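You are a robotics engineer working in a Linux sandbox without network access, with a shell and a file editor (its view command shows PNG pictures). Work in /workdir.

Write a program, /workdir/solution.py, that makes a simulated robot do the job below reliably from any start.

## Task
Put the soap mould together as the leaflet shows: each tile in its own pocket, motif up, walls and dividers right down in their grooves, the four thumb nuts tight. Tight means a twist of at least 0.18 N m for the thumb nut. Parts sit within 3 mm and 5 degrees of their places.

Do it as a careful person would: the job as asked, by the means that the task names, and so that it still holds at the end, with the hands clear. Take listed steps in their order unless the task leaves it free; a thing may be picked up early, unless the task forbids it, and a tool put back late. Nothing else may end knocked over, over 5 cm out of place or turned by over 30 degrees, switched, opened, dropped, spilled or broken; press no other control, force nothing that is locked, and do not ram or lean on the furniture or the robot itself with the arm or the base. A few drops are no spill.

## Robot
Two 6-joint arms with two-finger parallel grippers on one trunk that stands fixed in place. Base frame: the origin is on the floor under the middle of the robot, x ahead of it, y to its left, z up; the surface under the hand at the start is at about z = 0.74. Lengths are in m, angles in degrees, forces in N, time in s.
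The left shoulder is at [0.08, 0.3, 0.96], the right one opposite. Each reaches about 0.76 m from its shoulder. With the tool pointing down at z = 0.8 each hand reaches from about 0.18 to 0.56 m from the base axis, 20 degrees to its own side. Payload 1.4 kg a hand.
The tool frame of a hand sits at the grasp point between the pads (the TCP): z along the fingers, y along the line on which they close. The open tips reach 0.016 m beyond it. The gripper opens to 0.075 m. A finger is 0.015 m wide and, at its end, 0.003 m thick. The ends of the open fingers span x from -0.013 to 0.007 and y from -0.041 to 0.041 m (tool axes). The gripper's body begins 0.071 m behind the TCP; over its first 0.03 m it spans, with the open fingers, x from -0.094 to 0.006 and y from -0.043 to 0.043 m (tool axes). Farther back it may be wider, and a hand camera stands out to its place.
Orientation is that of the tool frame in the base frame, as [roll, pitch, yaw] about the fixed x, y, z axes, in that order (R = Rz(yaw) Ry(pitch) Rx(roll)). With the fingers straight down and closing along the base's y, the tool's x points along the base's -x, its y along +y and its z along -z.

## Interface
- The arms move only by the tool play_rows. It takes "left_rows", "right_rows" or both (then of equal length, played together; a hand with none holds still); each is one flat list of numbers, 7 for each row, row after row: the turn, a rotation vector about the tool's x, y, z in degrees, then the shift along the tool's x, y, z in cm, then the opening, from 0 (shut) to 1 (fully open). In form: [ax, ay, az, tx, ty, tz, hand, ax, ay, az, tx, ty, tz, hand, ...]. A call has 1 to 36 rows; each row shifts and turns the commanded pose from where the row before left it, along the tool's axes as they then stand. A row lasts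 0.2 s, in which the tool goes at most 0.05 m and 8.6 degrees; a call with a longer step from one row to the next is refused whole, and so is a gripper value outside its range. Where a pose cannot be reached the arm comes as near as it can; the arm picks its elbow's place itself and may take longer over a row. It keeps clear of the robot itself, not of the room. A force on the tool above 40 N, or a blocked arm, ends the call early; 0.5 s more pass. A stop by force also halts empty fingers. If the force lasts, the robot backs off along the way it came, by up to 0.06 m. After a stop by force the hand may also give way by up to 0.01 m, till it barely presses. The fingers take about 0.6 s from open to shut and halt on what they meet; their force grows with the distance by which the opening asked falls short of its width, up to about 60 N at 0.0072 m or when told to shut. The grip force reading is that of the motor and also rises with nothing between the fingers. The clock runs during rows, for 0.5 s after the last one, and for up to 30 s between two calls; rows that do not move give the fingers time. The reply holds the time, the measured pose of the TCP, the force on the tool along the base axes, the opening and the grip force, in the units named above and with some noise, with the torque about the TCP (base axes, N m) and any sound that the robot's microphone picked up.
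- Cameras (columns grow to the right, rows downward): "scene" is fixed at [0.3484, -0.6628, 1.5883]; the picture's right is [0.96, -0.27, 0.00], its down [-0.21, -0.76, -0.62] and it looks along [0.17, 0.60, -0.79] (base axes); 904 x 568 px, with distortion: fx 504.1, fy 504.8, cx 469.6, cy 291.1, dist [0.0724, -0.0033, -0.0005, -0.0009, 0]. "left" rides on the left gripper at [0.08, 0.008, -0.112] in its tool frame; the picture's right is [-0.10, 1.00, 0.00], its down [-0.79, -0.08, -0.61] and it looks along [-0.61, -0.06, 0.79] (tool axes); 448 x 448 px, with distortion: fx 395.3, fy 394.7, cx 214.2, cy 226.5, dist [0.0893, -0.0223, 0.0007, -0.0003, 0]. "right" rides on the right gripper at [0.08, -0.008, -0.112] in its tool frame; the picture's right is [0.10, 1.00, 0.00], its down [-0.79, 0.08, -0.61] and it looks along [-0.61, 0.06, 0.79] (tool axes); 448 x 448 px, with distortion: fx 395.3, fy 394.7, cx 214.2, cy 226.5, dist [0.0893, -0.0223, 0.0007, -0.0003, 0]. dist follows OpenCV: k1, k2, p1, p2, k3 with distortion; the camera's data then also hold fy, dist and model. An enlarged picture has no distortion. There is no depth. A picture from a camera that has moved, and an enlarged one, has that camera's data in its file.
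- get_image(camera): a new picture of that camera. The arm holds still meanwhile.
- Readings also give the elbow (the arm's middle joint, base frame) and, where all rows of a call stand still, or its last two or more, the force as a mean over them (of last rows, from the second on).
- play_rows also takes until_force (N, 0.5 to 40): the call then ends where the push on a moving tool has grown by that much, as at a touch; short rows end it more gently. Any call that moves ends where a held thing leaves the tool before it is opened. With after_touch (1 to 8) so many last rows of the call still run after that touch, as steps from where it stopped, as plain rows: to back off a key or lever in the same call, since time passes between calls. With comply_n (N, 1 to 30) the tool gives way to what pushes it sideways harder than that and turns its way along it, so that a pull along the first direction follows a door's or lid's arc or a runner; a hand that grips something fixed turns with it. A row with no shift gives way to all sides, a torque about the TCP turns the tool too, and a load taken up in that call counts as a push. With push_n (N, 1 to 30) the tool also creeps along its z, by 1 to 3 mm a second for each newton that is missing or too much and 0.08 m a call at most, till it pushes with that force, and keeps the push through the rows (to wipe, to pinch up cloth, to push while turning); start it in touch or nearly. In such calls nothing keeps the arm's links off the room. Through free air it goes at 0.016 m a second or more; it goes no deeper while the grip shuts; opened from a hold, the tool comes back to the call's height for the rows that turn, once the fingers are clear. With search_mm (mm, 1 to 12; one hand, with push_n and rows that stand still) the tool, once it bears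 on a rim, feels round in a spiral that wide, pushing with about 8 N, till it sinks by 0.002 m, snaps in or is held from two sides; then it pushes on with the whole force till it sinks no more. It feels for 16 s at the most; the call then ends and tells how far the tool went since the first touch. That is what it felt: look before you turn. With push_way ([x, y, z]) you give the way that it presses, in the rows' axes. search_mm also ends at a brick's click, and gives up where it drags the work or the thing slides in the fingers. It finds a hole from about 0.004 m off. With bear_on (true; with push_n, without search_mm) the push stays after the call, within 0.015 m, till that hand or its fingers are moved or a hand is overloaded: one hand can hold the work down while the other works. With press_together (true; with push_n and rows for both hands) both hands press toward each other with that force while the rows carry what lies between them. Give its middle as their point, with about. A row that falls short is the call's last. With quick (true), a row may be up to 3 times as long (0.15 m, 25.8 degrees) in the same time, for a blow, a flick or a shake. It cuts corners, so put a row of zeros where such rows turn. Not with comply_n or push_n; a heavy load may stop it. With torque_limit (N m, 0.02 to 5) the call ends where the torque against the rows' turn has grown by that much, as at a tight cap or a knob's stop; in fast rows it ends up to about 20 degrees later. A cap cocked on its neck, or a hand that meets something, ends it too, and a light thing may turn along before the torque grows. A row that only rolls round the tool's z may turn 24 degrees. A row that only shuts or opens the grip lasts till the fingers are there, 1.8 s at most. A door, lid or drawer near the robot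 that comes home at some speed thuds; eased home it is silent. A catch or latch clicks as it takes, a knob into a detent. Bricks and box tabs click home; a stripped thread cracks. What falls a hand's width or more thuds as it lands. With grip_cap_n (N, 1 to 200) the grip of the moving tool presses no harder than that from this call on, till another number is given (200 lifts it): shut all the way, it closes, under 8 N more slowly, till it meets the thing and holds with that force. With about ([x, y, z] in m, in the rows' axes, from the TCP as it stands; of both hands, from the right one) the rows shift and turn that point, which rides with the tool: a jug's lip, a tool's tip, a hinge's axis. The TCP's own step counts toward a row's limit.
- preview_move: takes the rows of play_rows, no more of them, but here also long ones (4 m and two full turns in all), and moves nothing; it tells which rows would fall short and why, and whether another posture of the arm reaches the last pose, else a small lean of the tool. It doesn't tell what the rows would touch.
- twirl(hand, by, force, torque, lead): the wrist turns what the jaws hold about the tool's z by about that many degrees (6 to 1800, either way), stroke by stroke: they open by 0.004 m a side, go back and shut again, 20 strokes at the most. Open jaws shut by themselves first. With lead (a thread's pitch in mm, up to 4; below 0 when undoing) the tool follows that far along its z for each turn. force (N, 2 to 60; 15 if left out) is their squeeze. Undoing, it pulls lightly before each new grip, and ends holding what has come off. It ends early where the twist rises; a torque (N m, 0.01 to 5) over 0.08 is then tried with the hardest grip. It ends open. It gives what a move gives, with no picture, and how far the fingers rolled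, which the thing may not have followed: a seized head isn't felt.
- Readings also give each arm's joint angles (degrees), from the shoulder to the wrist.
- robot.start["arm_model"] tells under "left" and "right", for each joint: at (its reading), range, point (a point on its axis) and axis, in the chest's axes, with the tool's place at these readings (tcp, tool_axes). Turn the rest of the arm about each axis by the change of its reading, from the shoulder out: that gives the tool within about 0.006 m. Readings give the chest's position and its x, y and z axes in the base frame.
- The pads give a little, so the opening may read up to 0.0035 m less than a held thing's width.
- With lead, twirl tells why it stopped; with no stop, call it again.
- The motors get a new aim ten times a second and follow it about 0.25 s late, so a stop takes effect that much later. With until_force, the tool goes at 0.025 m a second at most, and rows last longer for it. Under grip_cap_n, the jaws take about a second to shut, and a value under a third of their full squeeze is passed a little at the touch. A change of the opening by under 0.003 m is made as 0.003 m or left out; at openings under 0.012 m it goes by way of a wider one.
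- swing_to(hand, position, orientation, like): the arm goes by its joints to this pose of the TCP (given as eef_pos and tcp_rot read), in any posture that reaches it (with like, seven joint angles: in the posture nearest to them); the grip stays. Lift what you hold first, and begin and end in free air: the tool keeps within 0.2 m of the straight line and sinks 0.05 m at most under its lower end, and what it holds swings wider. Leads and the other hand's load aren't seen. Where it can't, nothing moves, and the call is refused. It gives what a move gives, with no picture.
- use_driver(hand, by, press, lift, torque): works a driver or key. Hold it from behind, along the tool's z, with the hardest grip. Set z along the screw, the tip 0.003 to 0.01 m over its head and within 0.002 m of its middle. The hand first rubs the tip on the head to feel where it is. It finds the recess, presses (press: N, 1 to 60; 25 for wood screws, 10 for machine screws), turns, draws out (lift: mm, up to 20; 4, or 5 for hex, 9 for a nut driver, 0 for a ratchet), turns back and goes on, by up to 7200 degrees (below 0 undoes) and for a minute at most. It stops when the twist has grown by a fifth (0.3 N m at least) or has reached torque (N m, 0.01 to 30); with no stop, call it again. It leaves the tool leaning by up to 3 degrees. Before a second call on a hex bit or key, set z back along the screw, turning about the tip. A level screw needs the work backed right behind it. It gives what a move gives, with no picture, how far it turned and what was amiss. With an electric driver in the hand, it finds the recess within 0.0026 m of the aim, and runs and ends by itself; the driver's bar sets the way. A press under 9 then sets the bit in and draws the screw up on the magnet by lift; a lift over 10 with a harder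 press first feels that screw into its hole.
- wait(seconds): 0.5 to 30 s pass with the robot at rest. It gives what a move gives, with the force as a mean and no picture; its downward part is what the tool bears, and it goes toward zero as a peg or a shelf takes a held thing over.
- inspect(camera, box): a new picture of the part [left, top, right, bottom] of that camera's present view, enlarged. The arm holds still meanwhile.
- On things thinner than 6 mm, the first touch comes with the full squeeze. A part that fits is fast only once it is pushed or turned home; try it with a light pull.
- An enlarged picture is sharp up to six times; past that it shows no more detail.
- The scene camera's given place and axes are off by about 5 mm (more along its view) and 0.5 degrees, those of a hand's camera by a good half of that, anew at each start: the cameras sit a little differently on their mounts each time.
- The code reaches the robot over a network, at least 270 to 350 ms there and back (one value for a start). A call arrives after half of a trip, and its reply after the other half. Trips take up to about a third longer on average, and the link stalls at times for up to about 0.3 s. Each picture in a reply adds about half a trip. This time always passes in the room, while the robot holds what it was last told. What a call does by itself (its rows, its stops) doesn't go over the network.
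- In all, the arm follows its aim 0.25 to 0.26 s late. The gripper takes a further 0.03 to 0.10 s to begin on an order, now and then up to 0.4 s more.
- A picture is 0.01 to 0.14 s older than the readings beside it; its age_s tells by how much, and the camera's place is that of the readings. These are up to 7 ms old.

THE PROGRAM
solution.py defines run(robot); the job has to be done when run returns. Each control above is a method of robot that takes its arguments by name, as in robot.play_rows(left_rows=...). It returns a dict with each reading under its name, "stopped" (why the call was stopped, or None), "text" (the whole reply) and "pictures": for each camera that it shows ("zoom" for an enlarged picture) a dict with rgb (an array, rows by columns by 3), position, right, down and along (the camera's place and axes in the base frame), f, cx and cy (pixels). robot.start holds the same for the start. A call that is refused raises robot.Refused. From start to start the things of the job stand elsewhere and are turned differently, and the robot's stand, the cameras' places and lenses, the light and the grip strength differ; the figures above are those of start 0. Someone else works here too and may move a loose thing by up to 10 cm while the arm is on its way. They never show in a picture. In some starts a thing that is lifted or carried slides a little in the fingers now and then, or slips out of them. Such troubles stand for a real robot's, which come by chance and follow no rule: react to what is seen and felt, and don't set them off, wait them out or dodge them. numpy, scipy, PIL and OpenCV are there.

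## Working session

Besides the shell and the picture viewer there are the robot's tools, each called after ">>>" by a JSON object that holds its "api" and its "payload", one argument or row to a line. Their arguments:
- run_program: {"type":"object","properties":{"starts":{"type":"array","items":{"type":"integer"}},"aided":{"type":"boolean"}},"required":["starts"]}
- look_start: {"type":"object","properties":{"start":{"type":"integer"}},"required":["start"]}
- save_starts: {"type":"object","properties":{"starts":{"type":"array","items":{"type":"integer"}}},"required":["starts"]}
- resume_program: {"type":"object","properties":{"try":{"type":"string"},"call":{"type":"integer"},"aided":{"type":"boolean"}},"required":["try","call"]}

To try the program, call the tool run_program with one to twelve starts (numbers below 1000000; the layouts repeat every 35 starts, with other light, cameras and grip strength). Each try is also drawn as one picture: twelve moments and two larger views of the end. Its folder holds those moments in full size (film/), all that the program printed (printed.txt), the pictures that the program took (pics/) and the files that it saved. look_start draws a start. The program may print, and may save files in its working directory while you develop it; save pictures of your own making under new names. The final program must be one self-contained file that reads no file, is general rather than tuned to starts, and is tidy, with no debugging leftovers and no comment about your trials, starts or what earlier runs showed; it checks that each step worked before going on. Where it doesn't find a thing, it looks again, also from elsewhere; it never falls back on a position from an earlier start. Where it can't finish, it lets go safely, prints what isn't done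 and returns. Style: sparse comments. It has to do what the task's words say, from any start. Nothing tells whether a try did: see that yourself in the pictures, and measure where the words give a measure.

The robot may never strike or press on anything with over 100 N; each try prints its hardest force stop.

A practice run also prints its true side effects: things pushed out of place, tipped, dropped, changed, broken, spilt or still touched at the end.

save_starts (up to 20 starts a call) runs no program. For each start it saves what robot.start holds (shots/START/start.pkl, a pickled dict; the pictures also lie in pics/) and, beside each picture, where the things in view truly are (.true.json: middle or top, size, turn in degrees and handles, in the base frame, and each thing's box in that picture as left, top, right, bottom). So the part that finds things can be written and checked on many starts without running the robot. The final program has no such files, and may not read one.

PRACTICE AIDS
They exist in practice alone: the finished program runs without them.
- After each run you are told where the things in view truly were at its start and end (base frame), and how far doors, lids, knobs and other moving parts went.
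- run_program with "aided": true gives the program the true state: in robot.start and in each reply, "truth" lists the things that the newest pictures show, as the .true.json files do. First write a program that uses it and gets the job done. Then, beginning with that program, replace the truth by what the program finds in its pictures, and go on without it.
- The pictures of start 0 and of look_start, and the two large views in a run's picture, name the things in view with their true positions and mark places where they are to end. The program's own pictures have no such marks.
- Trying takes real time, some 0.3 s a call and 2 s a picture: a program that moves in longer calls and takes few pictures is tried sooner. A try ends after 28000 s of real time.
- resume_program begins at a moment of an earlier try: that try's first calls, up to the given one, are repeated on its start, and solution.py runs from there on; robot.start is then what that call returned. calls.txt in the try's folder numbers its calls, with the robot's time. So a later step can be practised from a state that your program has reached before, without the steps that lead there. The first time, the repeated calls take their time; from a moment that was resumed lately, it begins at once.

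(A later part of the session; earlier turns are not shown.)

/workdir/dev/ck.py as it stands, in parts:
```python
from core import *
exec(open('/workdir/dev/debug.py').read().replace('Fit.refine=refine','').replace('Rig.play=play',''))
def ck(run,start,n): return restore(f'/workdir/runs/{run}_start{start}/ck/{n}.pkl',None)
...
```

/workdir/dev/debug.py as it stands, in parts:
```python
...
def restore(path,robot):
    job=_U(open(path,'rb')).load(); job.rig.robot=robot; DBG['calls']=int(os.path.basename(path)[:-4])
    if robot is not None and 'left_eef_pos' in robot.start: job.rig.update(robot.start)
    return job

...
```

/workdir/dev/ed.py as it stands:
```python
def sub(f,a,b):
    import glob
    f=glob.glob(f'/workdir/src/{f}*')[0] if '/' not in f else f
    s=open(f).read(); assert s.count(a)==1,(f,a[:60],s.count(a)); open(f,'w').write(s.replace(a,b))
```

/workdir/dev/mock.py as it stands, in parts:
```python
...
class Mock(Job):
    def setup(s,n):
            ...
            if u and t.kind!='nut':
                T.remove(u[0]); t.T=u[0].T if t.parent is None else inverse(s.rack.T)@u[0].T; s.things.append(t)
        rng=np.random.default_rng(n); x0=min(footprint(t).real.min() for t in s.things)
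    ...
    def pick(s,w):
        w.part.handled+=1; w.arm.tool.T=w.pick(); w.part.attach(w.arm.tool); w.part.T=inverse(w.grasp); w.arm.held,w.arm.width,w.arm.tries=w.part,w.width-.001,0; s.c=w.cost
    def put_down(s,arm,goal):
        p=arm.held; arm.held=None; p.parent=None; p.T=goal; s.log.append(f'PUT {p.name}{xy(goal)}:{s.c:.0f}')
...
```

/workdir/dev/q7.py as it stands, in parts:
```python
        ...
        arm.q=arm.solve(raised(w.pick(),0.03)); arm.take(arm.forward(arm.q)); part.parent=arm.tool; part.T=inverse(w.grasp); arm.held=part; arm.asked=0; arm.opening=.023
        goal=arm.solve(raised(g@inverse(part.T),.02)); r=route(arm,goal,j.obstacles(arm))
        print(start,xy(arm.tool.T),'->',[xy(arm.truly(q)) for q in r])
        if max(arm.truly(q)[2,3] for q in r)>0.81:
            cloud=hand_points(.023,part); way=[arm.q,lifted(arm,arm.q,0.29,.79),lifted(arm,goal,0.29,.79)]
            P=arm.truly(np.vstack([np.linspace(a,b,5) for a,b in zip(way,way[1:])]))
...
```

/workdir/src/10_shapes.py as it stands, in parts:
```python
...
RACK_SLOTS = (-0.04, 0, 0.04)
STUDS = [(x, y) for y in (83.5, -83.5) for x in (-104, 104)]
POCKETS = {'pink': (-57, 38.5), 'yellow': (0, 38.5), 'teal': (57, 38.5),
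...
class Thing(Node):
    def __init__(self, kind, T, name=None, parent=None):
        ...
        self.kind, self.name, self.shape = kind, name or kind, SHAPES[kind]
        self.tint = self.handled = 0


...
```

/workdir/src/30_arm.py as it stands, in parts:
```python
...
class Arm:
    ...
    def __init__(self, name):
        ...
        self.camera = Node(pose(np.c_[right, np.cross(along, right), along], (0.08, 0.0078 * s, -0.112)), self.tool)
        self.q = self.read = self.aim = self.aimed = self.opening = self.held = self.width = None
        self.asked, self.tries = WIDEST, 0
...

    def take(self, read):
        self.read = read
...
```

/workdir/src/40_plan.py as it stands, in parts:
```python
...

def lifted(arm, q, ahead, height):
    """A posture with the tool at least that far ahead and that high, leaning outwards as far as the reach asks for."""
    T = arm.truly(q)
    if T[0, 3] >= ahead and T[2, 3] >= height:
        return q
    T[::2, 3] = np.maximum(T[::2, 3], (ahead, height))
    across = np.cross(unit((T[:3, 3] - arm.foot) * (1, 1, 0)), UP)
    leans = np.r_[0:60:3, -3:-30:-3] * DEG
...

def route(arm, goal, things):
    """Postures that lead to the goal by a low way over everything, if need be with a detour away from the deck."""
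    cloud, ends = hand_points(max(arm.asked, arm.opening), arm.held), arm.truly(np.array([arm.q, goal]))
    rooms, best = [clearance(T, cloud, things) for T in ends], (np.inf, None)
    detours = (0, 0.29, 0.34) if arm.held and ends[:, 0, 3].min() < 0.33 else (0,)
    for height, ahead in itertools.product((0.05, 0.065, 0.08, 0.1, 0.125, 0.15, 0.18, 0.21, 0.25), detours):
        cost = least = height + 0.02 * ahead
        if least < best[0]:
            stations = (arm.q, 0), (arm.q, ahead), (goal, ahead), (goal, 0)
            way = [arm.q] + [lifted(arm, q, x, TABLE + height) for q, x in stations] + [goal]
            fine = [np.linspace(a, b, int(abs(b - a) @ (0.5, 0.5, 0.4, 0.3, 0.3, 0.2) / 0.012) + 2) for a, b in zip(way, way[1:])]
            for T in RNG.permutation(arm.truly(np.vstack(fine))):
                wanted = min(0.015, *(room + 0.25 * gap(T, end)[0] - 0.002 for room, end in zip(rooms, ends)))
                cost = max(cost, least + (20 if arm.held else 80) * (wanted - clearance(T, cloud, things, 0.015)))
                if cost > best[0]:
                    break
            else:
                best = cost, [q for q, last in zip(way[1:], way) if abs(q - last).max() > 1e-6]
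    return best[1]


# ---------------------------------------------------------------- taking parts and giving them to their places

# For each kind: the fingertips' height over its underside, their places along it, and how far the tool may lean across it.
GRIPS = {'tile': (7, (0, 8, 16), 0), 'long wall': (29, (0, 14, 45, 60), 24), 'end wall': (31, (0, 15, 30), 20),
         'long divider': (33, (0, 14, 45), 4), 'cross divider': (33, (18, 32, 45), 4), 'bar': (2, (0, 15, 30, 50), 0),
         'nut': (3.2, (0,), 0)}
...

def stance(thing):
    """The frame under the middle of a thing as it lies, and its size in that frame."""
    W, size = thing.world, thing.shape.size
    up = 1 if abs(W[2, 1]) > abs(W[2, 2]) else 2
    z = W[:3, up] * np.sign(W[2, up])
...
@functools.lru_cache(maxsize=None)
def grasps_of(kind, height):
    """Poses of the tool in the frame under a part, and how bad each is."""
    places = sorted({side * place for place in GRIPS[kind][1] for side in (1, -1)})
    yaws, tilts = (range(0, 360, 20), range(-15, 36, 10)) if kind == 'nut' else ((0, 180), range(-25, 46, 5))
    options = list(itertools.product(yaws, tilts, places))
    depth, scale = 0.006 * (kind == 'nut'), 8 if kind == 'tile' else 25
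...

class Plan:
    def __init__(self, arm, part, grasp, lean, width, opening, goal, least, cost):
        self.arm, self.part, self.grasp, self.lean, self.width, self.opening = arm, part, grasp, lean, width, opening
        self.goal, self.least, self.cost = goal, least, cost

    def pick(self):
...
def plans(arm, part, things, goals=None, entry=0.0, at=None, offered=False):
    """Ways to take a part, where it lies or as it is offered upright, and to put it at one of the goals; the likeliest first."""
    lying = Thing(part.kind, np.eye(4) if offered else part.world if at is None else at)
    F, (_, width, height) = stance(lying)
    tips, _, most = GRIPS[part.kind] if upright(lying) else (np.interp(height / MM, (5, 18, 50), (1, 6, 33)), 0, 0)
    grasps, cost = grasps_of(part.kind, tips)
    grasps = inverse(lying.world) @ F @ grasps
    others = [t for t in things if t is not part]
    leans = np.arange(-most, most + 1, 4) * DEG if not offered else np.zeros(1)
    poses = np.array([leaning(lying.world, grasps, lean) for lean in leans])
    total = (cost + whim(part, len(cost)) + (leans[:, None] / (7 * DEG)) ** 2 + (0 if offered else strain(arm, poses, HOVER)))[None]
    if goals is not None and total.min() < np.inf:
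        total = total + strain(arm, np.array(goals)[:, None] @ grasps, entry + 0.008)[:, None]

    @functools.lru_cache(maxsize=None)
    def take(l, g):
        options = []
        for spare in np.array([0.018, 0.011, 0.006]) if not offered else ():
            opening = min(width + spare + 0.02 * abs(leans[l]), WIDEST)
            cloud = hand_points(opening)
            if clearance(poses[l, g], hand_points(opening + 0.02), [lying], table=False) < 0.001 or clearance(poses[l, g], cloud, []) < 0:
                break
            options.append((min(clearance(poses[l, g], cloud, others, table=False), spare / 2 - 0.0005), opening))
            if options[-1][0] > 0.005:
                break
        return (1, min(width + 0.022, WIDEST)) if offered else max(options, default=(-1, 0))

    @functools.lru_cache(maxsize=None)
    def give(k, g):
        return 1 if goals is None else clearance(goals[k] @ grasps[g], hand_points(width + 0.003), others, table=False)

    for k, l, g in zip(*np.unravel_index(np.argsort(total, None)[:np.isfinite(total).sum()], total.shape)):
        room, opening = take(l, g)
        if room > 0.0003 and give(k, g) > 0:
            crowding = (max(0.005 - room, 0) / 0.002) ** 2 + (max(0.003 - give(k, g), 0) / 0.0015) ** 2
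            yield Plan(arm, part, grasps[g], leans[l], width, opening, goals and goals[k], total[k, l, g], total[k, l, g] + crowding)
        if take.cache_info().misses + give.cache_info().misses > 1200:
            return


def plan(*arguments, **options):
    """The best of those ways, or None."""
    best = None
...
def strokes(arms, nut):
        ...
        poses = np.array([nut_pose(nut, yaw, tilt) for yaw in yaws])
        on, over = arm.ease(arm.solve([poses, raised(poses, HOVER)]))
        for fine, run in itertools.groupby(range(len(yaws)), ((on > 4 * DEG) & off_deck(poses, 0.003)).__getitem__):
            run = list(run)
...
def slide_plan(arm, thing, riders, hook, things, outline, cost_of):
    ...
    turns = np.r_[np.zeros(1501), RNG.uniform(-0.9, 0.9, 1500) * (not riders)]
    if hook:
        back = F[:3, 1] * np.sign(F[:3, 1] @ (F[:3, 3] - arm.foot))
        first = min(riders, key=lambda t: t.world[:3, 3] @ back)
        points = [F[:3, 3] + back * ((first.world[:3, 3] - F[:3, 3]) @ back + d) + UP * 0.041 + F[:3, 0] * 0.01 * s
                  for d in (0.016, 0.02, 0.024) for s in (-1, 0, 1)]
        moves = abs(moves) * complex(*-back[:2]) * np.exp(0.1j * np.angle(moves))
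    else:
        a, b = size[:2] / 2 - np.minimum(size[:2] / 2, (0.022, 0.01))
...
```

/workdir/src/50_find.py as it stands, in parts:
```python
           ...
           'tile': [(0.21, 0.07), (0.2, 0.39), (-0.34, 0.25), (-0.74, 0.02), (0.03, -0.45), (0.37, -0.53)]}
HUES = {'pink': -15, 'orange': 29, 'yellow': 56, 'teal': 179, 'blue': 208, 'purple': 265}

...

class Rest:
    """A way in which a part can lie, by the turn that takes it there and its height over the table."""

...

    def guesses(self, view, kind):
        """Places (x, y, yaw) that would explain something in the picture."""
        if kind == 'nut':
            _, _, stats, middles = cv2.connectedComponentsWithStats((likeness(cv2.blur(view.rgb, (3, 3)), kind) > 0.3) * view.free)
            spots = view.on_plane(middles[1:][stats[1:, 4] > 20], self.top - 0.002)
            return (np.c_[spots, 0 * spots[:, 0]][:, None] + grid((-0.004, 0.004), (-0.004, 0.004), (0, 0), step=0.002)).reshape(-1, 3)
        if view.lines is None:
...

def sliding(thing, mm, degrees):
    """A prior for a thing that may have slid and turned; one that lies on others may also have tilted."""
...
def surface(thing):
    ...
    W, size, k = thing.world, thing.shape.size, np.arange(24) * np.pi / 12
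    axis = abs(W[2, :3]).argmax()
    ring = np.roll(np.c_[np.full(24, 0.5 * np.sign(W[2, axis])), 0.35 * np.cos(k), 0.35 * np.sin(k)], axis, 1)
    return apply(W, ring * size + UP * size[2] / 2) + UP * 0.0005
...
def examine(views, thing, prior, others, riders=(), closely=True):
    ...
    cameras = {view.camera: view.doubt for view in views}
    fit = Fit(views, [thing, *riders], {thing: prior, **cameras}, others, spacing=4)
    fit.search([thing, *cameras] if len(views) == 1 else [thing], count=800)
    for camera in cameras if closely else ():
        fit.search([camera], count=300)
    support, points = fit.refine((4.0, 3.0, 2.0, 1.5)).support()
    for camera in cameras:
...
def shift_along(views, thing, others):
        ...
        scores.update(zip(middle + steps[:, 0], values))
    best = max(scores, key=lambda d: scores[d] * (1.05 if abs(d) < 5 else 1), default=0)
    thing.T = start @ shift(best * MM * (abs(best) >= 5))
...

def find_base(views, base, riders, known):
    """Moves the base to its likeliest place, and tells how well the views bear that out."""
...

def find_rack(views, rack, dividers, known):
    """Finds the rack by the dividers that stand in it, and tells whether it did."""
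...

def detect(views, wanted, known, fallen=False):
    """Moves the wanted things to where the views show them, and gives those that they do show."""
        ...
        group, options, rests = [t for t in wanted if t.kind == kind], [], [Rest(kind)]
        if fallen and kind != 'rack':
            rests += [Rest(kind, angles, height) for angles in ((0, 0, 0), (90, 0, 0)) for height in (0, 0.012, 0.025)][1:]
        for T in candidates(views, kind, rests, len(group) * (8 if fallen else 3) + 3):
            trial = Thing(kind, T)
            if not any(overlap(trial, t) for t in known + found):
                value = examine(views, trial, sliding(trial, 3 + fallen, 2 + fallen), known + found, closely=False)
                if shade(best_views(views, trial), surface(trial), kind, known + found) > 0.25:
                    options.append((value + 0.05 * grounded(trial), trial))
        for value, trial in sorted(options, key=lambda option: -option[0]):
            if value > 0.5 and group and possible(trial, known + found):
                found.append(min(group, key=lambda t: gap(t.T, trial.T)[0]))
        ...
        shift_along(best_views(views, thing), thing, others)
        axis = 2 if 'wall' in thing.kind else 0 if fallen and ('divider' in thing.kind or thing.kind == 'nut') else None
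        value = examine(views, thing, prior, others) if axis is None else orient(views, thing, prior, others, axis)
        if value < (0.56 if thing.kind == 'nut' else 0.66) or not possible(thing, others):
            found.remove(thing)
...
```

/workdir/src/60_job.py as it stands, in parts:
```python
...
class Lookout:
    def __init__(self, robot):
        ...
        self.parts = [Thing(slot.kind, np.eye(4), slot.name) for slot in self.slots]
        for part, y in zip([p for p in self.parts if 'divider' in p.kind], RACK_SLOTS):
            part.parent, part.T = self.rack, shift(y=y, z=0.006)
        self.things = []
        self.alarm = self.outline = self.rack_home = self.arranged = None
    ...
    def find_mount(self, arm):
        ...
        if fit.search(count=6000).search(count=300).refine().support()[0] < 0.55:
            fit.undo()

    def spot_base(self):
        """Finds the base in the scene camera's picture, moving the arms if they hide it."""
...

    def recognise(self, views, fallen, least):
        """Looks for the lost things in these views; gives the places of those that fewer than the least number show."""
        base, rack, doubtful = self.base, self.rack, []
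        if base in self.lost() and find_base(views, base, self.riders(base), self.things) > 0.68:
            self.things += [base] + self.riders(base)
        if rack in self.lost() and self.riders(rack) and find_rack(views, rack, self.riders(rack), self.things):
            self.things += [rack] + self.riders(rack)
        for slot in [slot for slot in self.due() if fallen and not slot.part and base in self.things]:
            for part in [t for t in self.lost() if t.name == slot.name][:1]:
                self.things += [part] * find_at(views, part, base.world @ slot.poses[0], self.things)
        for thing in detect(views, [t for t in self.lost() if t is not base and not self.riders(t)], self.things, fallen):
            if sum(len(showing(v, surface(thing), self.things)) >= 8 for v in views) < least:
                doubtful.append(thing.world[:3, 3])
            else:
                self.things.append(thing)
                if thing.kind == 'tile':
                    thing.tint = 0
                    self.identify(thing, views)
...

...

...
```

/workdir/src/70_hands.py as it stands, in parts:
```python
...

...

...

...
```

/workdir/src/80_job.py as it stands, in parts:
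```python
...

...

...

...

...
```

```bash
cd /workdir && cat > /tmp/e1.py <<'E'
from ed import sub
sub('40','''def lifted(arm, q, ahead, height):
    """A posture with the tool at least that far ahead and that high, leaning outwards as far as the reach asks for."""
    T = arm.truly(q)
    if T[0, 3] >= ahead and T[2, 3] >= height:
        return q
    T[::2, 3] = np.maximum(T[::2, 3], (ahead, height))
''','''def lifted(arm, q, height, aside=0j):
    """A posture with the tool at least that high and that far aside, leaning outwards as far as the reach asks for."""
    T = arm.truly(q)
    if T[2, 3] >= height and not aside:
        return q
    T[:3, 3] += aside.real, aside.imag, max(height - T[2, 3], 0)
''')
s=open('/workdir/src/40_plan.py').read()
a=s.index('def route('); b=s.index('# ---------------------------------------------------------------- taking parts')
s=s[:a]+'''def route(arm, goal, things):
    """Postures that lead to the goal over everything; what is carried stays low, if need be by a detour."""
    cloud, ends = hand_points(max(arm.asked, arm.opening), arm.held), arm.truly(np.array([arm.q, goal]))
    rooms, best = [clearance(T, cloud, things) for T in ends], (np.inf, None)
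    detours = np.r_[0, np.outer((0.05, 0.1), np.exp(1j * np.pi / 4 * np.arange(8))).ravel()[:16 * bool(arm.held)]]
    for height, aside in itertools.product((0.05, 0.065, 0.08, 0.1, 0.125, 0.15, 0.18, 0.21, 0.25), detours):
        cost = least = height + 0.25 * abs(aside)
        if least < best[0]:
            up, down = (lifted(arm, q, TABLE + height) for q in (arm.q, goal))
            middle = lifted(arm, (up + down) / 2, 0, aside)
            x, y = arm.truly(middle)[:2, 3]
            if aside and (arm.ease(middle) < 0 or not 0.24 < x < 0.6 or abs(y) > 0.52):
                continue
            way = [arm.q, up, middle, down, goal]
            fine = [np.linspace(a, b, int(abs(b - a) @ (0.5, 0.5, 0.4, 0.3, 0.3, 0.2) / 0.012) + 2) for a, b in zip(way, way[1:])]
            for T in RNG.permutation(arm.truly(np.vstack(fine))):
                wanted = min(0.015, *(room + 0.25 * gap(T, end)[0] - 0.002 for room, end in zip(rooms, ends)))
                cost = max(cost, least + (20 if arm.held else 80) * (wanted - clearance(T, cloud, things, 0.015)))
                if cost > best[0]:
                    break
            else:
                best = cost, [q for q, last in zip(way[1:], way) if abs(q - last).max() > 1e-6]
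    return best[1]


'''+s[b:]
open('/workdir/src/40_plan.py','w').write(s)
E
PYTHONPATH=dev python /tmp/e1.py && python dev/build.py && cd dev && sed -i 's/lifted(arm,arm.q,0.29,.79),lifted(arm,goal,0.29,.79)/lifted(arm,arm.q,.79),lifted(arm,goal,.79)/; s/goal=arm.solve(raised(g@inverse(part.T),.02)); r=route/t0=time.time(); goal=arm.solve(raised(g@inverse(part.T),.02)); r=route/; s/for q in r\])$/for q in r],"%.1fs"%(time.time()-t0))/' q7.py && python q7.py
```

```text
78 (0.276,-0.089,0.789,-120) -> ['(0.276,-0.089,0.790,-120)', '(0.253,-0.237,0.790,-126)', '(0.347,-0.251,0.790,-132)', '(0.347,-0.251,0.779,-132)'] 0.3s
78 (0.233,-0.194,0.789,-160) -> ['(0.233,-0.194,0.820,-160)', '(0.245,-0.215,0.822,-171)', '(0.349,-0.256,0.820,177)', '(0.349,-0.256,0.779,177)'] 0.6s
      [(20, 'bar'), (20, 'bar'), (20, 'bar'), (20, 'bar'), (20, 'bar'), (20, 'bar'), (-6, 'base'), (-7, 'base'), (20, 'bar'), (20, 'bar')]
78 (0.232,-0.088,0.789,-160) -> ['(0.232,-0.088,0.840,-160)', '(0.307,-0.155,0.840,-162)', '(0.359,-0.244,0.840,-164)', '(0.359,-0.244,0.779,-164)'] 1.1s
      [(20, 'bar'), (20, 'bar'), (20, 'bar'), (20, 'bar'), (20, 'bar'), (20, 'bar'), (4, 'base'), (-3, 'base'), (-3, 'base'), (20, 'bar')]
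```

```bash
cd /workdir && R=0.028 python dev/near.py 040 78 0.342 -0.005 0.752 1000 1502 12
```

```text
(no output)
```

View /workdir/pics/s.png

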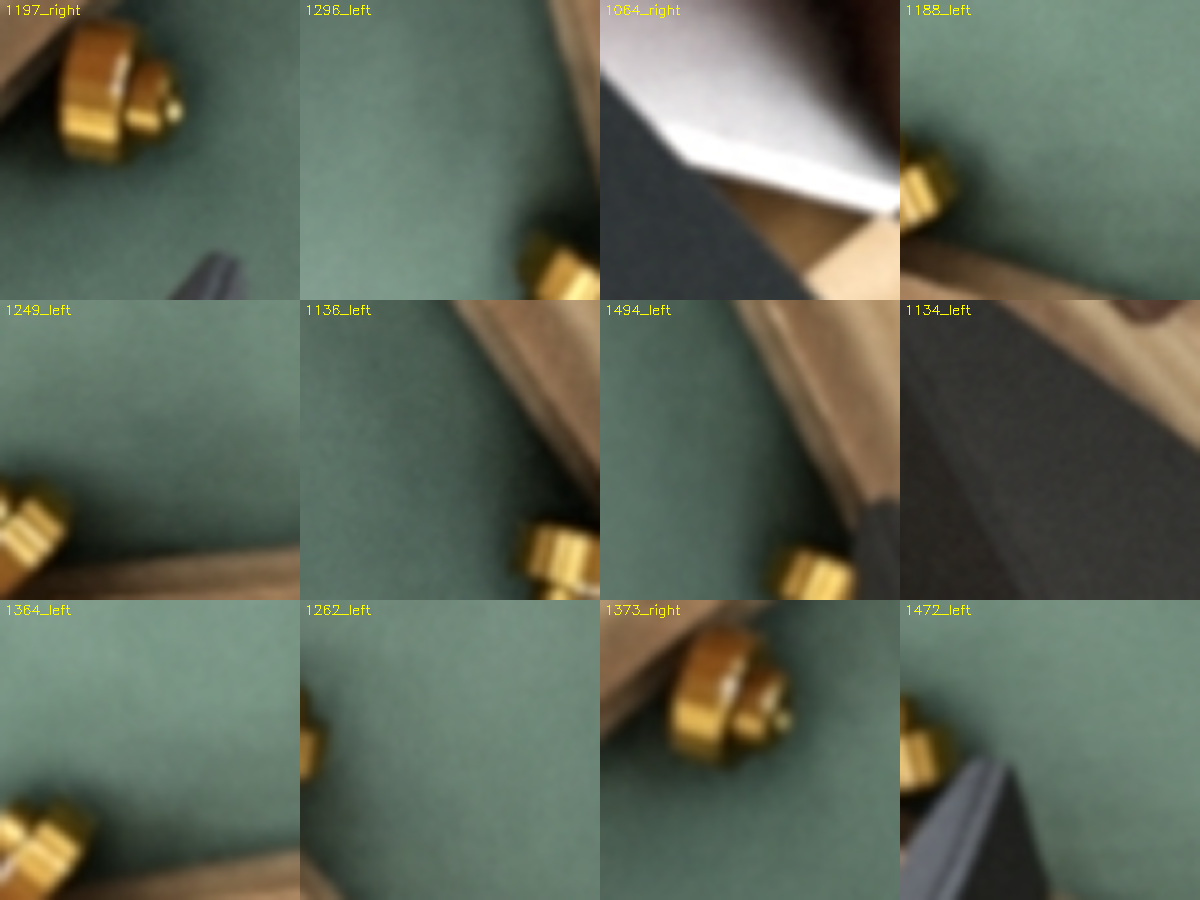

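```bash
cd /workdir && cat > /tmp/e2.py <<'E'
from ed import sub
def cut(f,a,b,new):
    import glob
    f=glob.glob(f'/workdir/src/{f}*')[0]; s=open(f).read(); i=s.index(a); k=s.index(b,i) if b else len(s); open(f,'w').write(s[:i]+new+s[k:])
# ---- nuts that lie any way up
sub('40','''def stance(thing):
    """The frame under the middle of a thing as it lies, and its size in that frame."""
    W, size = thing.world, thing.shape.size
''','''def nut_rest(incline):
    """A nut's pose over the origin when its axis leans by this angle."""
    T = pose(turn((incline, 0, 0)))
    return inverse(stance(Thing('nut', T))[0]) @ T


def stance(thing):
    """The frame under the middle of a thing as it lies, and its size in that frame."""
    W, size = thing.world, thing.shape.size
    if thing.kind == 'nut':
        heights = W[2, 3] + W[2, 2] * NUT_RIMS[:, 1] + np.outer((-1, 1), NUT_RIMS[:, 0]) * np.hypot(*W[2, :2])
        return flat(*apply(W, NUT_HEAD)[:2], heights.min(), yaw_of(W)), np.r_[size[:2], np.ptp(heights)]
''')
sub('10','''STUDS = [''','''NUT_RIMS, NUT_HEAD = np.array([(7, 0), (12.1, 5.5), (12.1, 15)]) * MM, UP * 10.2 * MM
STUDS = [''')
sub('40','''def grasps_of(kind, height):
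''','''def grasps_of(kind, height, fallen):
''')
sub('40','''    yaws, tilts = (range(0, 360, 20), range(-15, 36, 10)) if kind == 'nut' else ((0, 180), range(-25, 46, 5))
''','''    yaws, tilts = (0, 180), range(-25, 46, 5)
    if kind == 'nut':
        yaws, tilts = (range(0, 360, 30), range(-40, 46, 5)) if fallen else (range(0, 360, 20), range(-15, 36, 10))
''')
cut('40',"    lying = Thing(part.kind, np.eye(4) if offered","def plan(*arguments",'''    lying = Thing(part.kind, np.eye(4) if offered else part.world if at is None else at)
    F, (_, width, height) = stance(lying)
    tips, _, most = GRIPS[part.kind]
    if not upright(lying):
        tips, most = np.interp(height / MM, *(((15, 20), (1.2, 5)) if part.kind == 'nut' else ((5, 18, 50), (1, 6, 33)))), 0
    grasps, cost = grasps_of(part.kind, round(tips, 1), not upright(lying))
    grasps = inverse(lying.world) @ F @ grasps
    widths = np.where((abs(grasps[:, 2, 1]) > 0.5) & (part.kind == 'nut'), part.shape.size[2], width)
    cost = np.where(abs(grasps[:, 2, 1] * grasps[:, :2, 1].T).max(0) > 0.15, np.inf, cost + whim(part, len(cost)))
    others = [t for t in things if t is not part]
    leans = np.arange(-most, most + 1, 4) * DEG if not offered else np.zeros(1)
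    poses = np.array([leaning(lying.world, grasps, lean) for lean in leans])
    total = (cost + (leans[:, None] / (7 * DEG)) ** 2 + (0 if offered else strain(arm, poses, HOVER)))[None]
    if goals is not None and total.min() < np.inf:
        ends = np.array(goals)[:, None] @ grasps
        fair, further = (abs(ends[..., 2, 1]) < 0.15) & (ends[..., 2, 2] < -0.66), np.full(ends.shape[:2], np.inf)
        further[fair] = strain(arm, ends[fair], entry + 0.008)
        total = total + further[:, None]

    @functools.lru_cache(maxsize=None)
    def take(l, g):
        options = []
        for spare in np.array([0.018, 0.011, 0.006]) if not offered else ():
            opening = min(widths[g] + spare + 0.02 * abs(leans[l]), WIDEST)
            cloud = hand_points(opening)
            if clearance(poses[l, g], hand_points(opening + 0.02), [lying], table=False) < 0.001 or clearance(poses[l, g], cloud, []) < 0:
                break
            options.append((min(clearance(poses[l, g], cloud, others, table=False), spare / 2 - 0.0005), opening))
            if options[-1][0] > 0.005:
                break
        return (1, min(widths[g] + 0.022, WIDEST)) if offered else max(options, default=(-1, 0))

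    @functools.lru_cache(maxsize=None)
    def give(k, g):
        cloud = hand_points(widths[g] + 0.003)
        return 1 if goals is None else clearance(ends[k, g], cloud, others, table=False) * (clearance(ends[k, g], cloud, []) > -0.0005)

    for k, l, g in zip(*np.unravel_index(np.argsort(total, None)[:np.isfinite(total).sum()], total.shape)):
        room, opening = take(l, g)
        if room > 0.0003 and give(k, g) > 0:
            crowding = (max(0.005 - room, 0) / 0.002) ** 2 + (max(0.003 - give(k, g), 0) / 0.0015) ** 2
            yield Plan(arm, part, grasps[g], leans[l], widths[g], opening, goals and goals[k], total[k, l, g], total[k, l, g] + crowding)
        if take.cache_info().misses + give.cache_info().misses > 1200:
            return


''')
sub('40','''        on, over = arm.ease(arm.solve([poses, raised(poses, HOVER)]))
        for fine, run in itertools.groupby(range(len(yaws)), ((on > 4 * DEG) & off_deck(poses, 0.003)).__getitem__):''',
'''        q = arm.solve([poses, raised(poses, HOVER)])
        on, over = arm.ease(q)
        good = (on > 4 * DEG) & (q[0, :, 2] > STRAIGHTEST + 8 * DEG) & off_deck(poses, 0.003)
        for fine, run in itertools.groupby(range(len(yaws)), good.__getitem__):''')
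# ---- finding
sub('50','''    def guesses(self, view, kind):
        """Places (x, y, yaw) that would explain something in the picture."""
        if kind == 'nut':
            _, _, stats, middles = cv2.connectedComponentsWithStats((likeness(cv2.blur(view.rgb, (3, 3)), kind) > 0.3) * view.free)
            spots = view.on_plane(middles[1:][stats[1:, 4] > 20], self.top - 0.002)
''','''    def guesses(self, view, kind):
        """Places (x, y, yaw) that would explain something in the picture."""
        if kind == 'nut':
            spots = view.on_plane(brass(view), self.top - 0.002)
''')
sub('50','''class Rest:
''','''def brass(view):
    """The middles of the patches that have the nuts' colour."""
    _, _, stats, middles = cv2.connectedComponentsWithStats((likeness(cv2.blur(view.rgb, (3, 3)), 'nut') > 0.3) * view.free)
    return middles[1:][stats[1:, 4] > 20]


class Rest:
''')
sub('50','''def sliding(thing, mm, degrees):''','''def brass_spots(views, known, count):
    """Poses on the table or on other things at which the views show most of the nuts' colour."""
    spots = np.vstack([np.c_[view.on_plane(middles, z + 0.011), np.full(len(middles), z)]
                       for view in views for middles in [brass(view)] for z in TABLE + np.arange(0, 0.085, 0.004)])
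    room = lambda points: np.min([box_distance(apply(inverse(t.world), points), t.shape.boxes) for t in [DECK, *known]], 0)
    spots = spots[((spots[:, 2] == TABLE) | (room(spots - UP * 0.003) < 0)) & (room(spots + UP * 0.01) > 0.006)]
    ball, best = np.vstack([np.eye(3), -np.eye(3)]) * 0.005 + UP * 0.011, []
    for value, spot in sorted(((shade(views, spot + ball, 'nut', known), spot) for spot in spots), key=lambda option: -option[0]):
        if value > 0.2 and len(best) < count and all(gap(T, shift(*spot))[0] > 0.02 for T in best):
            best.append(shift(*spot))
    return best


def sliding(thing, mm, degrees):''')
sub('50','''    axis = abs(W[2, :3]).argmax()
''','''    if thing.kind == 'nut' and not upright(thing):
        return apply(W, NUT_HEAD + 0.007 * np.c_[np.cos(k), np.sin(k), 0 * k])
    axis = abs(W[2, :3]).argmax()
''')
sub('50','''    fit = Fit(views, [thing, *riders], {thing: prior, **cameras}, others, spacing=4)
    fit.search([thing, *cameras] if len(views) == 1 else [thing], count=800)
    for camera in cameras if closely else ():
        fit.search([camera], count=300)
''','''    play = {t: SLOT_PLAY for t in riders if closely and thing.kind == 'rack'}
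    fit = Fit(views, [thing, *riders], {thing: prior, **cameras, **play}, others, spacing=4)
    fit.search([thing, *cameras] if len(views) == 1 else [thing], count=800)
    for node in [*cameras, *play] if closely else ():
        fit.search([node], count=300)
''')
sub('50','''HUES = {''','''SLOT_PLAY = spread((3, 0.7, 0), (3, 0, 0))
HUES = {''')
sub('50','''def find_base(''','''def tumble(views, nut, others, closely=False):
    """Like examine, but tries a nut in all the ways in which it can lie."""
    F, options = stance(nut)[0], []
    for incline, yaw in [(0, 0), (180, 0), *itertools.product((48, 90), range(0, 360, 30))]:
        nut.T = F @ flat(0, 0, 0, yaw * DEG) @ nut_rest(incline * DEG)
        options.append((examine(views, nut, sliding(nut, 2.5, 8 if incline % 180 else 1), others, closely=closely), nut.T))
    value, nut.T = max(options, key=lambda option: option[0])
    return value


def find_base(''')
cut('50','def find_rack(','def detect(','''def find_rack(views, rack, dividers, known, missing):
    """Finds the rack with these dividers in it, of which so many may be missing; gives what it found."""
    def trial(T, order, slots, closely):
        rack.T = T
        riders = [Thing(t.kind, shift(y=y, z=0.006), parent=rack) for t, y in zip(order, slots)]
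        return examine(views, rack, on_table((6, 2), 1.5), known, riders, closely), rack.T, slots, zip(order, riders)

    poses = candidates(views, 'rack', [Rest('rack')], 3)
    for T in candidates(views, 'cross divider', [Rest(t.kind, height=0.006) for t in dividers[:2]], 6):
        poses += [T @ shift(y=-y, z=-0.006) for y in RACK_SLOTS]
    fillings = [slots for count in range(len(dividers) + 1)[-1 - missing:] for slots in itertools.combinations(RACK_SLOTS, count)]
    options = [trial(T, dividers, slots, False) for T in poses if not any(overlap(Thing('rack', T), t) for t in known) for slots in fillings]
    if not options:
        return []
    _, T, slots, _ = max(options, key=lambda option: option[0])
    orders = {tuple(t.kind for t in order): order for order in itertools.permutations(dividers, len(slots))}
    value, rack.T, _, riders = max((trial(T, order, slots, True) for order in orders.values()), key=lambda option: option[0])
    found = [rack] if value > 0.65 else []
    for divider, rider in riders if found else ():
        divider.T = rider.world
        found.append(divider)
    return found


def find_at(views, part, T, prior, known):
    """Moves a part to about this pose if the views show it there, and tells whether they do."""
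    trial = Thing(part.kind, T)
    value = examine(views, trial, prior, known)
    found = bool(value > 0.64 and shade(best_views(views, trial), surface(trial), part.kind, known) > 0.25 and possible(trial, known))
    part.T = trial.T if found else part.T
    return found


''')
sub('50','''        if fallen and kind != 'rack':
            rests += [Rest(kind, angles, height) for angles in ((0, 0, 0), (90, 0, 0)) for height in (0, 0.012, 0.025)][1:]
        for T in candidates(views, kind, rests, len(group) * (8 if fallen else 3) + 3):
            trial = Thing(kind, T)
            if not any(overlap(trial, t) for t in known + found):
                value = examine(views, trial, sliding(trial, 3 + fallen, 2 + fallen), known + found, closely=False)
''','''        if fallen:
            rests += [Rest(kind, angles, height) for angles in ((0, 0, 0), (90, 0, 0)) for height in (0, 0.012, 0.025)][1:]
        rolled, count = fallen and kind == 'nut', len(group) * (8 if fallen else 3) + 3
        for T in brass_spots(views, known + found, len(group) + 2) if rolled else candidates(views, kind, rests, count):
            trial = Thing(kind, T)
            if rolled or not any(overlap(trial, t) for t in known + found):
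                prior = sliding(trial, 3 + fallen, 2 + fallen)
                value = tumble(views, trial, known + found) if rolled else examine(views, trial, prior, known + found, closely=False)
''')
sub('50','''0 if fallen and ('divider' in thing.kind or thing.kind == 'nut') else None''','''0 if fallen and 'divider' in thing.kind else None''')
sub('50','''value < (0.56 if thing.kind == 'nut' else 0.66) or''','''value < (0.56 - 0.08 * fallen if thing.kind == 'nut' else 0.66) or''')
sub('50','''            if value > 0.5 and group''','''            if value > 0.5 - 0.08 * rolled and group''')
sub('50','''scores[d] * (1.05 if abs(d) < 5 else 1)''','''scores[d] * (1.08 if abs(d) < 5 else 1)''')
# ---- the lookout
sub('60','''        for part, y in zip([p for p in self.parts if 'divider' in p.kind], RACK_SLOTS):
            part.parent, part.T = self.rack, shift(y=y, z=0.006)
''','')
cut('60','    def recognise(','    def search(','''    def recognise(self, views, fallen, least):
        """Looks for the lost things in these views; gives the places of those that fewer than the least number show."""
        base, rack, doubtful = self.base, self.rack, []
        dividers = lambda: [t for t in self.lost() if 'divider' in t.kind]
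        if base in self.lost() and find_base(views, base, self.riders(base), self.things) > 0.68:
            self.things += [base] + self.riders(base)
        if rack in self.lost():
            self.things += find_rack(views, rack, dividers(), self.things, int(fallen))
        for y in RACK_SLOTS if fallen and rack in self.things else ():
            for part in dividers():
                self.things += [part] * find_at(views, part, rack.world @ shift(y=y, z=0.006), 1.5 * SLOT_PLAY, self.things)
        for slot in [slot for slot in self.due() if fallen and not slot.part and base in self.things]:
            for part in [t for t in self.lost() if t.name == slot.name][:1]:
                self.things += [part] * find_at(views, part, base.world @ slot.poses[0], spread((1, 1, 3), 0.7), self.things)
        wanted = [t for t in self.lost() if t not in (base, rack, *dividers() * (least > 1 and rack in self.lost()))]
        for thing in detect(views, wanted, self.things, fallen):
            if self.outline is not None and overhang(self.outline, (0, 0), np.array([planar(thing.world)[0]]), 0) > 0.13:
                continue
            if sum(len(showing(v, surface(thing), self.things)) >= 8 for v in views) < least:
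                doubtful.append(thing.world[:3, 3])
            else:
                self.things.append(thing)
                thing.fallen = fallen
                if thing.kind == 'tile':
                    thing.tint = 0
                    self.identify(thing, views)
        for part in self.loose():
            if 'divider' in part.kind and upright(part) and rack in self.things and gap(part.world, rack.world)[0] < 0.06:
                part.attach(rack)
        return doubtful

''')
sub('10','''        self.tint = self.handled = 0
''','''        self.tint = self.handled = self.fallen = 0
''')
sub('60','''    def sight(self, arm, thing, reach=5):''','''    def close_views(self, part, count=3):
        """Enlarged pictures of a small part from different sides."""
        points, others, pool, views = surface(part), self.around(part), [], []
        for arm in self.rig.arms:
            postures = overlooks(arm, points, (0.22, 0.42))[:150]
            pool += [(arm, q, C[:3, 3]) for q, C in zip(postures, arm.truly(postures) @ arm.camera.T)]
        ways = np.array([eye - points.mean(0) for *_, eye in pool]).reshape(-1, 3)
        worth = [in_sight(eye, points - UP * 0.008, others).mean() for *_, eye in pool] - 2 * np.linalg.norm(ways, axis=1) - 0.7 * unit(ways)[:, 2]
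        for _ in range(count if pool else 0):
            i = worth.argmax()
            arm, q, _ = pool[i]
            worth += 0.2 * np.array([a is arm for a, *_ in pool]) - 0.5 * np.exp(-4 * ((unit(ways) - unit(ways[i])) ** 2).sum(1))
            self.use(arm)
            self.swing(arm, q, WIDEST)
            whole = self.rig.look(arm)
            half = min(whole.f[0] * 0.07 / np.linalg.norm(ways[i]), 200)
            middle = np.clip(whole.project(points.mean(0)), half, whole.size - half)
            views.append(self.rig.look(arm, np.r_[middle - half, middle + half]).frozen())
        return views

    def scrutinise(self, part):
        """Finds out which way up a nut has fallen."""
        part.fallen = False
        if part.kind == 'nut' and tumble(self.close_views(part), part, self.around(part), True) < 0.42:
            self.lose(part)
            raise Trouble('the nut is not where it seemed to be')

    def sight(self, arm, thing, reach=5):''')
sub('60','''{t: spread((3, 0.3, 0), (1, 0, 0)) for t in self.riders(self.rack) if self.rack in near}''','''{t: SLOT_PLAY for t in self.riders(self.rack) if self.rack in near}''')
sub('60','''        if shift_along(fit.refine().views, thing, self.things):
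            return self.sight(arm, thing, 2) if reach > 2 else None
''','''        fit.refine()
        if reach > 2 and thing is main and shift_along([view], thing, self.things):
            return self.sight(arm, thing, 2)
''')
sub('60','''        for k in (doubt, 3):
''','''        for k in (doubt, 3, 2):
            before = part.T
            if k == 2 and not shift_along(views, part, self.things):
                break
''')
sub('60','''            fit.undo()
        missing =''','''            fit.undo()
            part.T = before
        missing =''')
# ---- the hands
sub('70','''        arm.held, arm.width, arm.tries = part, arm.opening, 0
''','''        arm.held, arm.taken, arm.width, arm.tries = part, part.T, arm.opening, 0
''')
sub('30',"self.held = self.width = None","self.held = self.taken = self.width = None")
cut('70','    def put_down(','    def hand_over(','''    def put_down(self, arm, goal, blindly=False):
        part = arm.held
        self.swing(arm, raised(goal @ inverse(part.T), 0.06 if blindly else 0.02))
        if not blindly:
            self.watch([arm], part, 1, mould=False)
        T = goal @ inverse(part.T)
        self.rig.play({arm: self.rig.rows_along(arm, [raised(T, 0.008), raised(T, -0.001)], 0.005)}, until_force=18)
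        if not blindly:
            self.rig.settle(arm, T, 0.002, tries=1)
        self.release(arm, 0.008)
        part.T = flat(*part.T[:2, 3], 0, 0) @ shift(*-goal[:2, 3]) @ goal
        self.rise(arm)
        if part.kind == 'nut' and goal[2, 2] < 0.9:
            self.lose(part)
            self.search()
        else:
            part.T = stance(part)[0] if part.kind == 'nut' else part.T
            self.sight(arm, part)

''')
cut('70','        dips = pushes = 0\n','            elif part.kind == \'tile\' and aside','''        dips = pushes = 0
        reached = np.inf
        while not self.seated(part, where):
            aside, low, high = self.misfit(part, where)
            entered = aside < 0.004 and high < entry - (0.0015 if high - low < 0.005 else 0.01)
            if entered and pushes > 3 and high < entry / 2:
                break
            if dips > 10 or pushes > 5 or gap(part.T, arm.taken)[1] > 25 * DEG:
                raise Trouble(f'the {part.name} does not go home')
            if entered and high < reached - 0.004:
                depth = entry - 0.014 if high > entry - 0.008 > 0.03 else -0.002
                rig.play({arm: rig.rows_along(arm, [tool_at(depth)], 0.005)}, until_force=18)
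                reached = high
            elif entered:
                pushes += 1
                self.press(arm, spiral(part, tool_at((low + high) / 2), min(0.001 * pushes, 0.003), 16), 8)
''')
sub('70','''                dips += 1
            self.watch(arms, part, 0.6)
        self.release(arm, 0.003)
        part.T = self.base.world @ where
        self.rise(arm)
''','''                dips, reached = dips + 1, np.inf
            self.watch(arms, part, 0.6)
        self.release(arm, 0.003)
        part.T = raised(self.base.world @ where, max(self.misfit(part, where)[1] - 0.004, 0) / 2)
        self.rise(arm)
''')
sub('70','''        T = self.approach(arm, part, way.pick, way.opening)
''','''        T = self.approach(arm, part, way.pick, way.opening)
''')
sub('40','''    if hook:
        back = F[:3, 1] * np.sign(F[:3, 1] @ (F[:3, 3] - arm.foot))
        first = min(riders, key=lambda t: t.world[:3, 3] @ back)
        points = [F[:3, 3] + back * ((first.world[:3, 3] - F[:3, 3]) @ back + d) + UP * 0.041 + F[:3, 0] * 0.01 * s
                  for d in (0.016, 0.02, 0.024) for s in (-1, 0, 1)]
''','''    if hook:
        back = F[:3, 1] * np.sign(F[:3, 1] @ (F[:3, 3] - arm.foot))
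        first = min((t.world[:3, 3] - F[:3, 3]) @ back for t in riders)
        if first > 0.02:
            return None
        points = [F[:3, 3] + back * (first + d) + UP * 0.041 + F[:3, 0] * 0.006 * s for d in (0.016, 0.02, 0.024) for s in (-1, 0, 1)]
''')
# ---- the job
cut('80','    def draw_near(','    def return_rack(','''    def draw_near(self, part):
        """Slides a low part that is hard to take, or the rack that it stands in, to a better place, if there is a way."""
        wanted = self.riders(self.rack) if part.parent else [part]
        easy = lambda t: any((way := plan(arm, t, self.things)) and way.cost < EASY for arm in self.nearest_first(t))
        if not (part.parent or grounded(part) and stance(part)[1][2] < 0.02) or all(map(easy, wanted)):
            return False
        return self.shove(part.chain()[-1], lambda arm, moves, turns: sum(
            awkwardness([arm], t.kind, planar(t.world)[0] + moves, yaw_of(t.world) + turns, 0.47) for t in wanted))

    def stand_up(self, nut):
        """Sets a nut down more upright than it lies, or at least in the open, if there is a way."""
        now = np.arccos(np.clip(nut.world[2, 2], -1, 1)) / DEG
        places = free_places(Thing('nut', stance(nut)[0]), self.around(nut), self.outline, self.anywhere(self.rig.arms, nut))[::3]
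        for incline in [a for a in (0, 10, 20, 90, 100, 110) if a < now - 25] + [now]:
            goals = [T @ nut_rest(incline * DEG) @ flat(0, 0, 0, spin * DEG) for T in places for spin in range(0, 180, 30 if now > 150 else 180)]
            for arm in self.nearest_first(nut):
                way = goals and plan(arm, nut, self.things, goals, 0.012)
                if way and way.cost < 2 * AWKWARD:
                    self.pick(way)
                    self.put_down(arm, way.goal)
                    return True
        return False

''')
cut('80','    def deliver(','        if upright(part) and \'divider\' not in part.kind:','''    def deliver(self, arm, slots):
        """Puts the part in this hand into one of the slots, or else down on the table."""
        def easiest(goals):
            poses = np.array(goals).reshape(-1, 4, 4) @ inverse(part.T)
            cost = strain(arm, poses, ENTRY[part.kind] + 0.008, 4 * DEG) + 0.3 * abs(arm.solve(poses) - arm.q).max(1) ** 2
            cost += [max(0.002 - clearance(T, hand_points(arm.width + 0.004), self.around(part), table=False), 0) / 0.0005 for T in poses]
            return (cost + 0.05 * np.arange(len(poses))).argmin() if np.isfinite(cost).any() else None

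        part = arm.held
        arm.tries += 1
        options = [(slot, where) for slot in slots if slot.name == part.name for where in slot.poses]
        if options and arm.tries <= 3 and gap(part.T, arm.taken)[1] < 25 * DEG:
            i = easiest([self.base.world @ where for _, where in options])
            if i is not None:
                return self.place(arm, *options[i])
        for blindly in (False, True)[arm.tries > 5:]:
            part.T = arm.taken if blindly else part.T
            lying = Thing(part.kind, downward(yaw_of(arm.tool.T) + np.pi) @ part.T)
            goals = free_places(lying, self.around(part), self.outline, self.anywhere([arm], part), planar(part.world)[0])
            i = easiest(goals)
            if i is not None:
                return self.put_down(arm, goals[i], blindly)
        raise Trouble(f'there is no place for the {part.name}')

    def bring(self, part, slot):
        """Makes a part ready for a slot that it cannot be taken straight to; tells whether there was a way."""
        entry, goals = ENTRY[slot.kind], self.goals(slot)
        if self.draw_near(part):
            return True
        if part.kind == 'nut' and not upright(part):
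            return self.stand_up(part)
        ways = [way for way in (plan(arm, part, self.things) for arm in self.rig.arms) if way]
''')
sub('80','''        strays = [t for t''','''        for part in [t for t in self.loose() if t.fallen]:
            self.scrutinise(part)
        strays = [t for t''')
sub('80','''                raise Trouble(f'no hand can bring the {pairs[0][1].name} to its place')
        self.pick(best)
''','''                raise Trouble(f'no hand can bring the {pairs[0][1].name} to its place')
        elif (best.cost > EASY or best.part.parent) and self.draw_near(best.part):
            return
        self.pick(best)
''')
sub('80','''            if not self.riders(self.rack):
''','''            if all(t.parent is self.base for t in self.parts if 'divider' in t.kind):
''')
sub('80','''        troubled, troubles = True, 0
        for _ in range(240):
''','''        troubled, troubles = True, []
        for _ in range(300):
''')
sub('80','''                troubled, troubles = True, troubles + 1
                if troubles > 36:
                    break
''','''                progress = sum(slot.done for slot in self.slots)
                troubled, troubles = True, [past for past in troubles if past[0] == progress] + [(progress, str(trouble))]
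                if len(troubles) > 20 or troubles.count(troubles[-1]) > (3 if 'nowhere' in str(trouble) else 7):
                    break
''')
E
PYTHONPATH=dev python /tmp/e2.py; grep -n "def downward" -A5 src/00_geometry.py; grep -n "def free_places" -A6 src/40_plan.py
```

```text
92:def downward(yaw, tilt=0.0, p=(0, 0, 0)):
93-    """A tool that points down, its camera looking towards yaw; tilt swings the fingers that way."""
94-    return pose(turn((0, 0, yaw)) @ turn((0, -tilt, 0)) @ np.diag([-1.0, 1.0, -1.0]), p)
95-
96-
97-def gap(A, B):
471:def free_places(part, things, outline, cost_of):
472-    """Poses on the table for a part as it lies, with room round them; the cheapest first."""
473-    F, size = stance(part)
474-    spots, yaws = RNG.uniform((0.25, -0.58), (0.58, 0.58), (3000, 2)) @ (1, 1j), RNG.uniform(-np.pi, np.pi, 3000)
475-    cost = cost_of(spots, yaws) + abs(spots - planar(F)[0]) / 0.15 + (np.maximum(0.34 - spots.real, 0) / 0.03) ** 2
476-    cost += 0.4 * wrap(yaws - yaw_of(F)) ** 2
477-    cost += (np.maximum(overhang(outline, size, spots, yaws) - 0.005, 0) / 0.004) ** 2
```

```bash
cd /workdir && cat > /tmp/e3.py <<'E'
from ed import sub
sub('80','''            part.T = arm.taken if blindly else part.T
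            lying = Thing(part.kind, downward(yaw_of(arm.tool.T) + np.pi) @ part.T)
            goals = free_places(lying, self.around(part), self.outline, self.anywhere([arm], part), planar(part.world)[0])
''','''            part.T = inverse(arm.way.grasp) if blindly else part.T
            lying = Thing(part.kind, pose(arm.way.attitude, part.world[:3, 3]))
            goals = free_places(lying, self.around(part), self.outline, self.anywhere([arm], part))
''')
sub('80',"gap(part.T, arm.taken)[1] < 25 * DEG","arm.pivoted() < 25 * DEG")
sub('70',"gap(part.T, arm.taken)[1] > 25 * DEG","arm.pivoted() > 25 * DEG")
sub('70',"arm.held, arm.taken, arm.width, arm.tries = part, part.T, arm.opening, 0","arm.held, arm.way, arm.width, arm.tries = part, way, arm.opening, 0")
sub('30',"self.held = self.taken = self.width = None","self.held = self.way = self.width = None")
sub('30','''    def take(self, read):''','''    def pivoted(self):
        """How far the part in the hand has turned between the pads."""
        return gap(self.held.T @ self.way.grasp, np.eye(4))[1]

    def take(self, read):''')
sub('40','''class Plan:
    def __init__(self, arm, part, grasp, lean, width, opening, goal, least, cost):
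        self.arm, self.part, self.grasp, self.lean, self.width, self.opening = arm, part, grasp, lean, width, opening
        self.goal, self.least, self.cost = goal, least, cost
''','''class Plan:
    def __init__(self, arm, part, attitude, grasp, lean, width, opening, goal, least, cost):
        self.arm, self.part, self.attitude, self.grasp, self.lean = arm, part, attitude, grasp, lean
        self.width, self.opening, self.goal, self.least, self.cost = width, opening, goal, least, cost
''')
sub('40','''            yield Plan(arm, part, grasps[g], leans[l], widths[g], opening, goals and goals[k], total[k, l, g], total[k, l, g] + crowding)''',
'''            yield Plan(arm, part, lying.world[:3, :3], grasps[g], leans[l], widths[g], opening, goals and goals[k],
                       total[k, l, g], total[k, l, g] + crowding)''')
sub('/workdir/dev/mock.py',"w.arm.held,w.arm.width,w.arm.tries=w.part,w.width-.001,0","w.arm.held,w.arm.width,w.arm.tries,w.arm.way=w.part,w.width-.001,0,w")
sub('/workdir/dev/mock.py',"def put_down(s,arm,goal):","def put_down(s,arm,goal,blindly=False):")
sub('/workdir/dev/mock.py',"t.T=u[0].T if t.parent is None else inverse(s.rack.T)@u[0].T; s.things.append(t)","t.T=u[0].T; s.things.append(t)\n                if 'divider' in t.kind: t.attach(s.rack)")
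sub('/workdir/dev/debug.py',"job.rig.robot=robot; DBG['calls']","job.rig.robot=robot\n    for t in [job.base,job.rack]+job.parts: t.__dict__.setdefault('fallen',0)\n    DBG['calls']")
E
PYTHONPATH=dev python /tmp/e3.py; python dev/build.py; cat dev/mocks.sh; time W=230 bash dev/mocks.sh "0 3 6 8 14 20 21 26 29" "1 7 11 12 13 24 30 33 18"
```

```text
#!/bin/bash
cd /workdir/dev; (W=2000 python mock.py $1 > /tmp/m1.txt 2>&1 & W=2000 python mock.py $2 > /tmp/m2.txt 2>&1; wait)
cat /tmp/m1.txt /tmp/m2.txt | python -c "
import sys,re
n=0
for l in sys.stdin:
    w=l.split(); n+=1
    if w[1]!='OK' or '!' in l or int(w[-1])>25 or l.count('PUT')>7: print(w[0],w[1],w[2],'PUT',l.count('PUT'),'BASE',l.count('BASE'),re.findall(r'![a-z ]*',l)[:2],w[-1])
print(n,'runs')"
6 OK 9s PUT 3 BASE 1 ['!no hand can bring the bar to its place '] 3
18 runs
real	1m12.581s
user	2m0.022s
sys	0m5.969s
```

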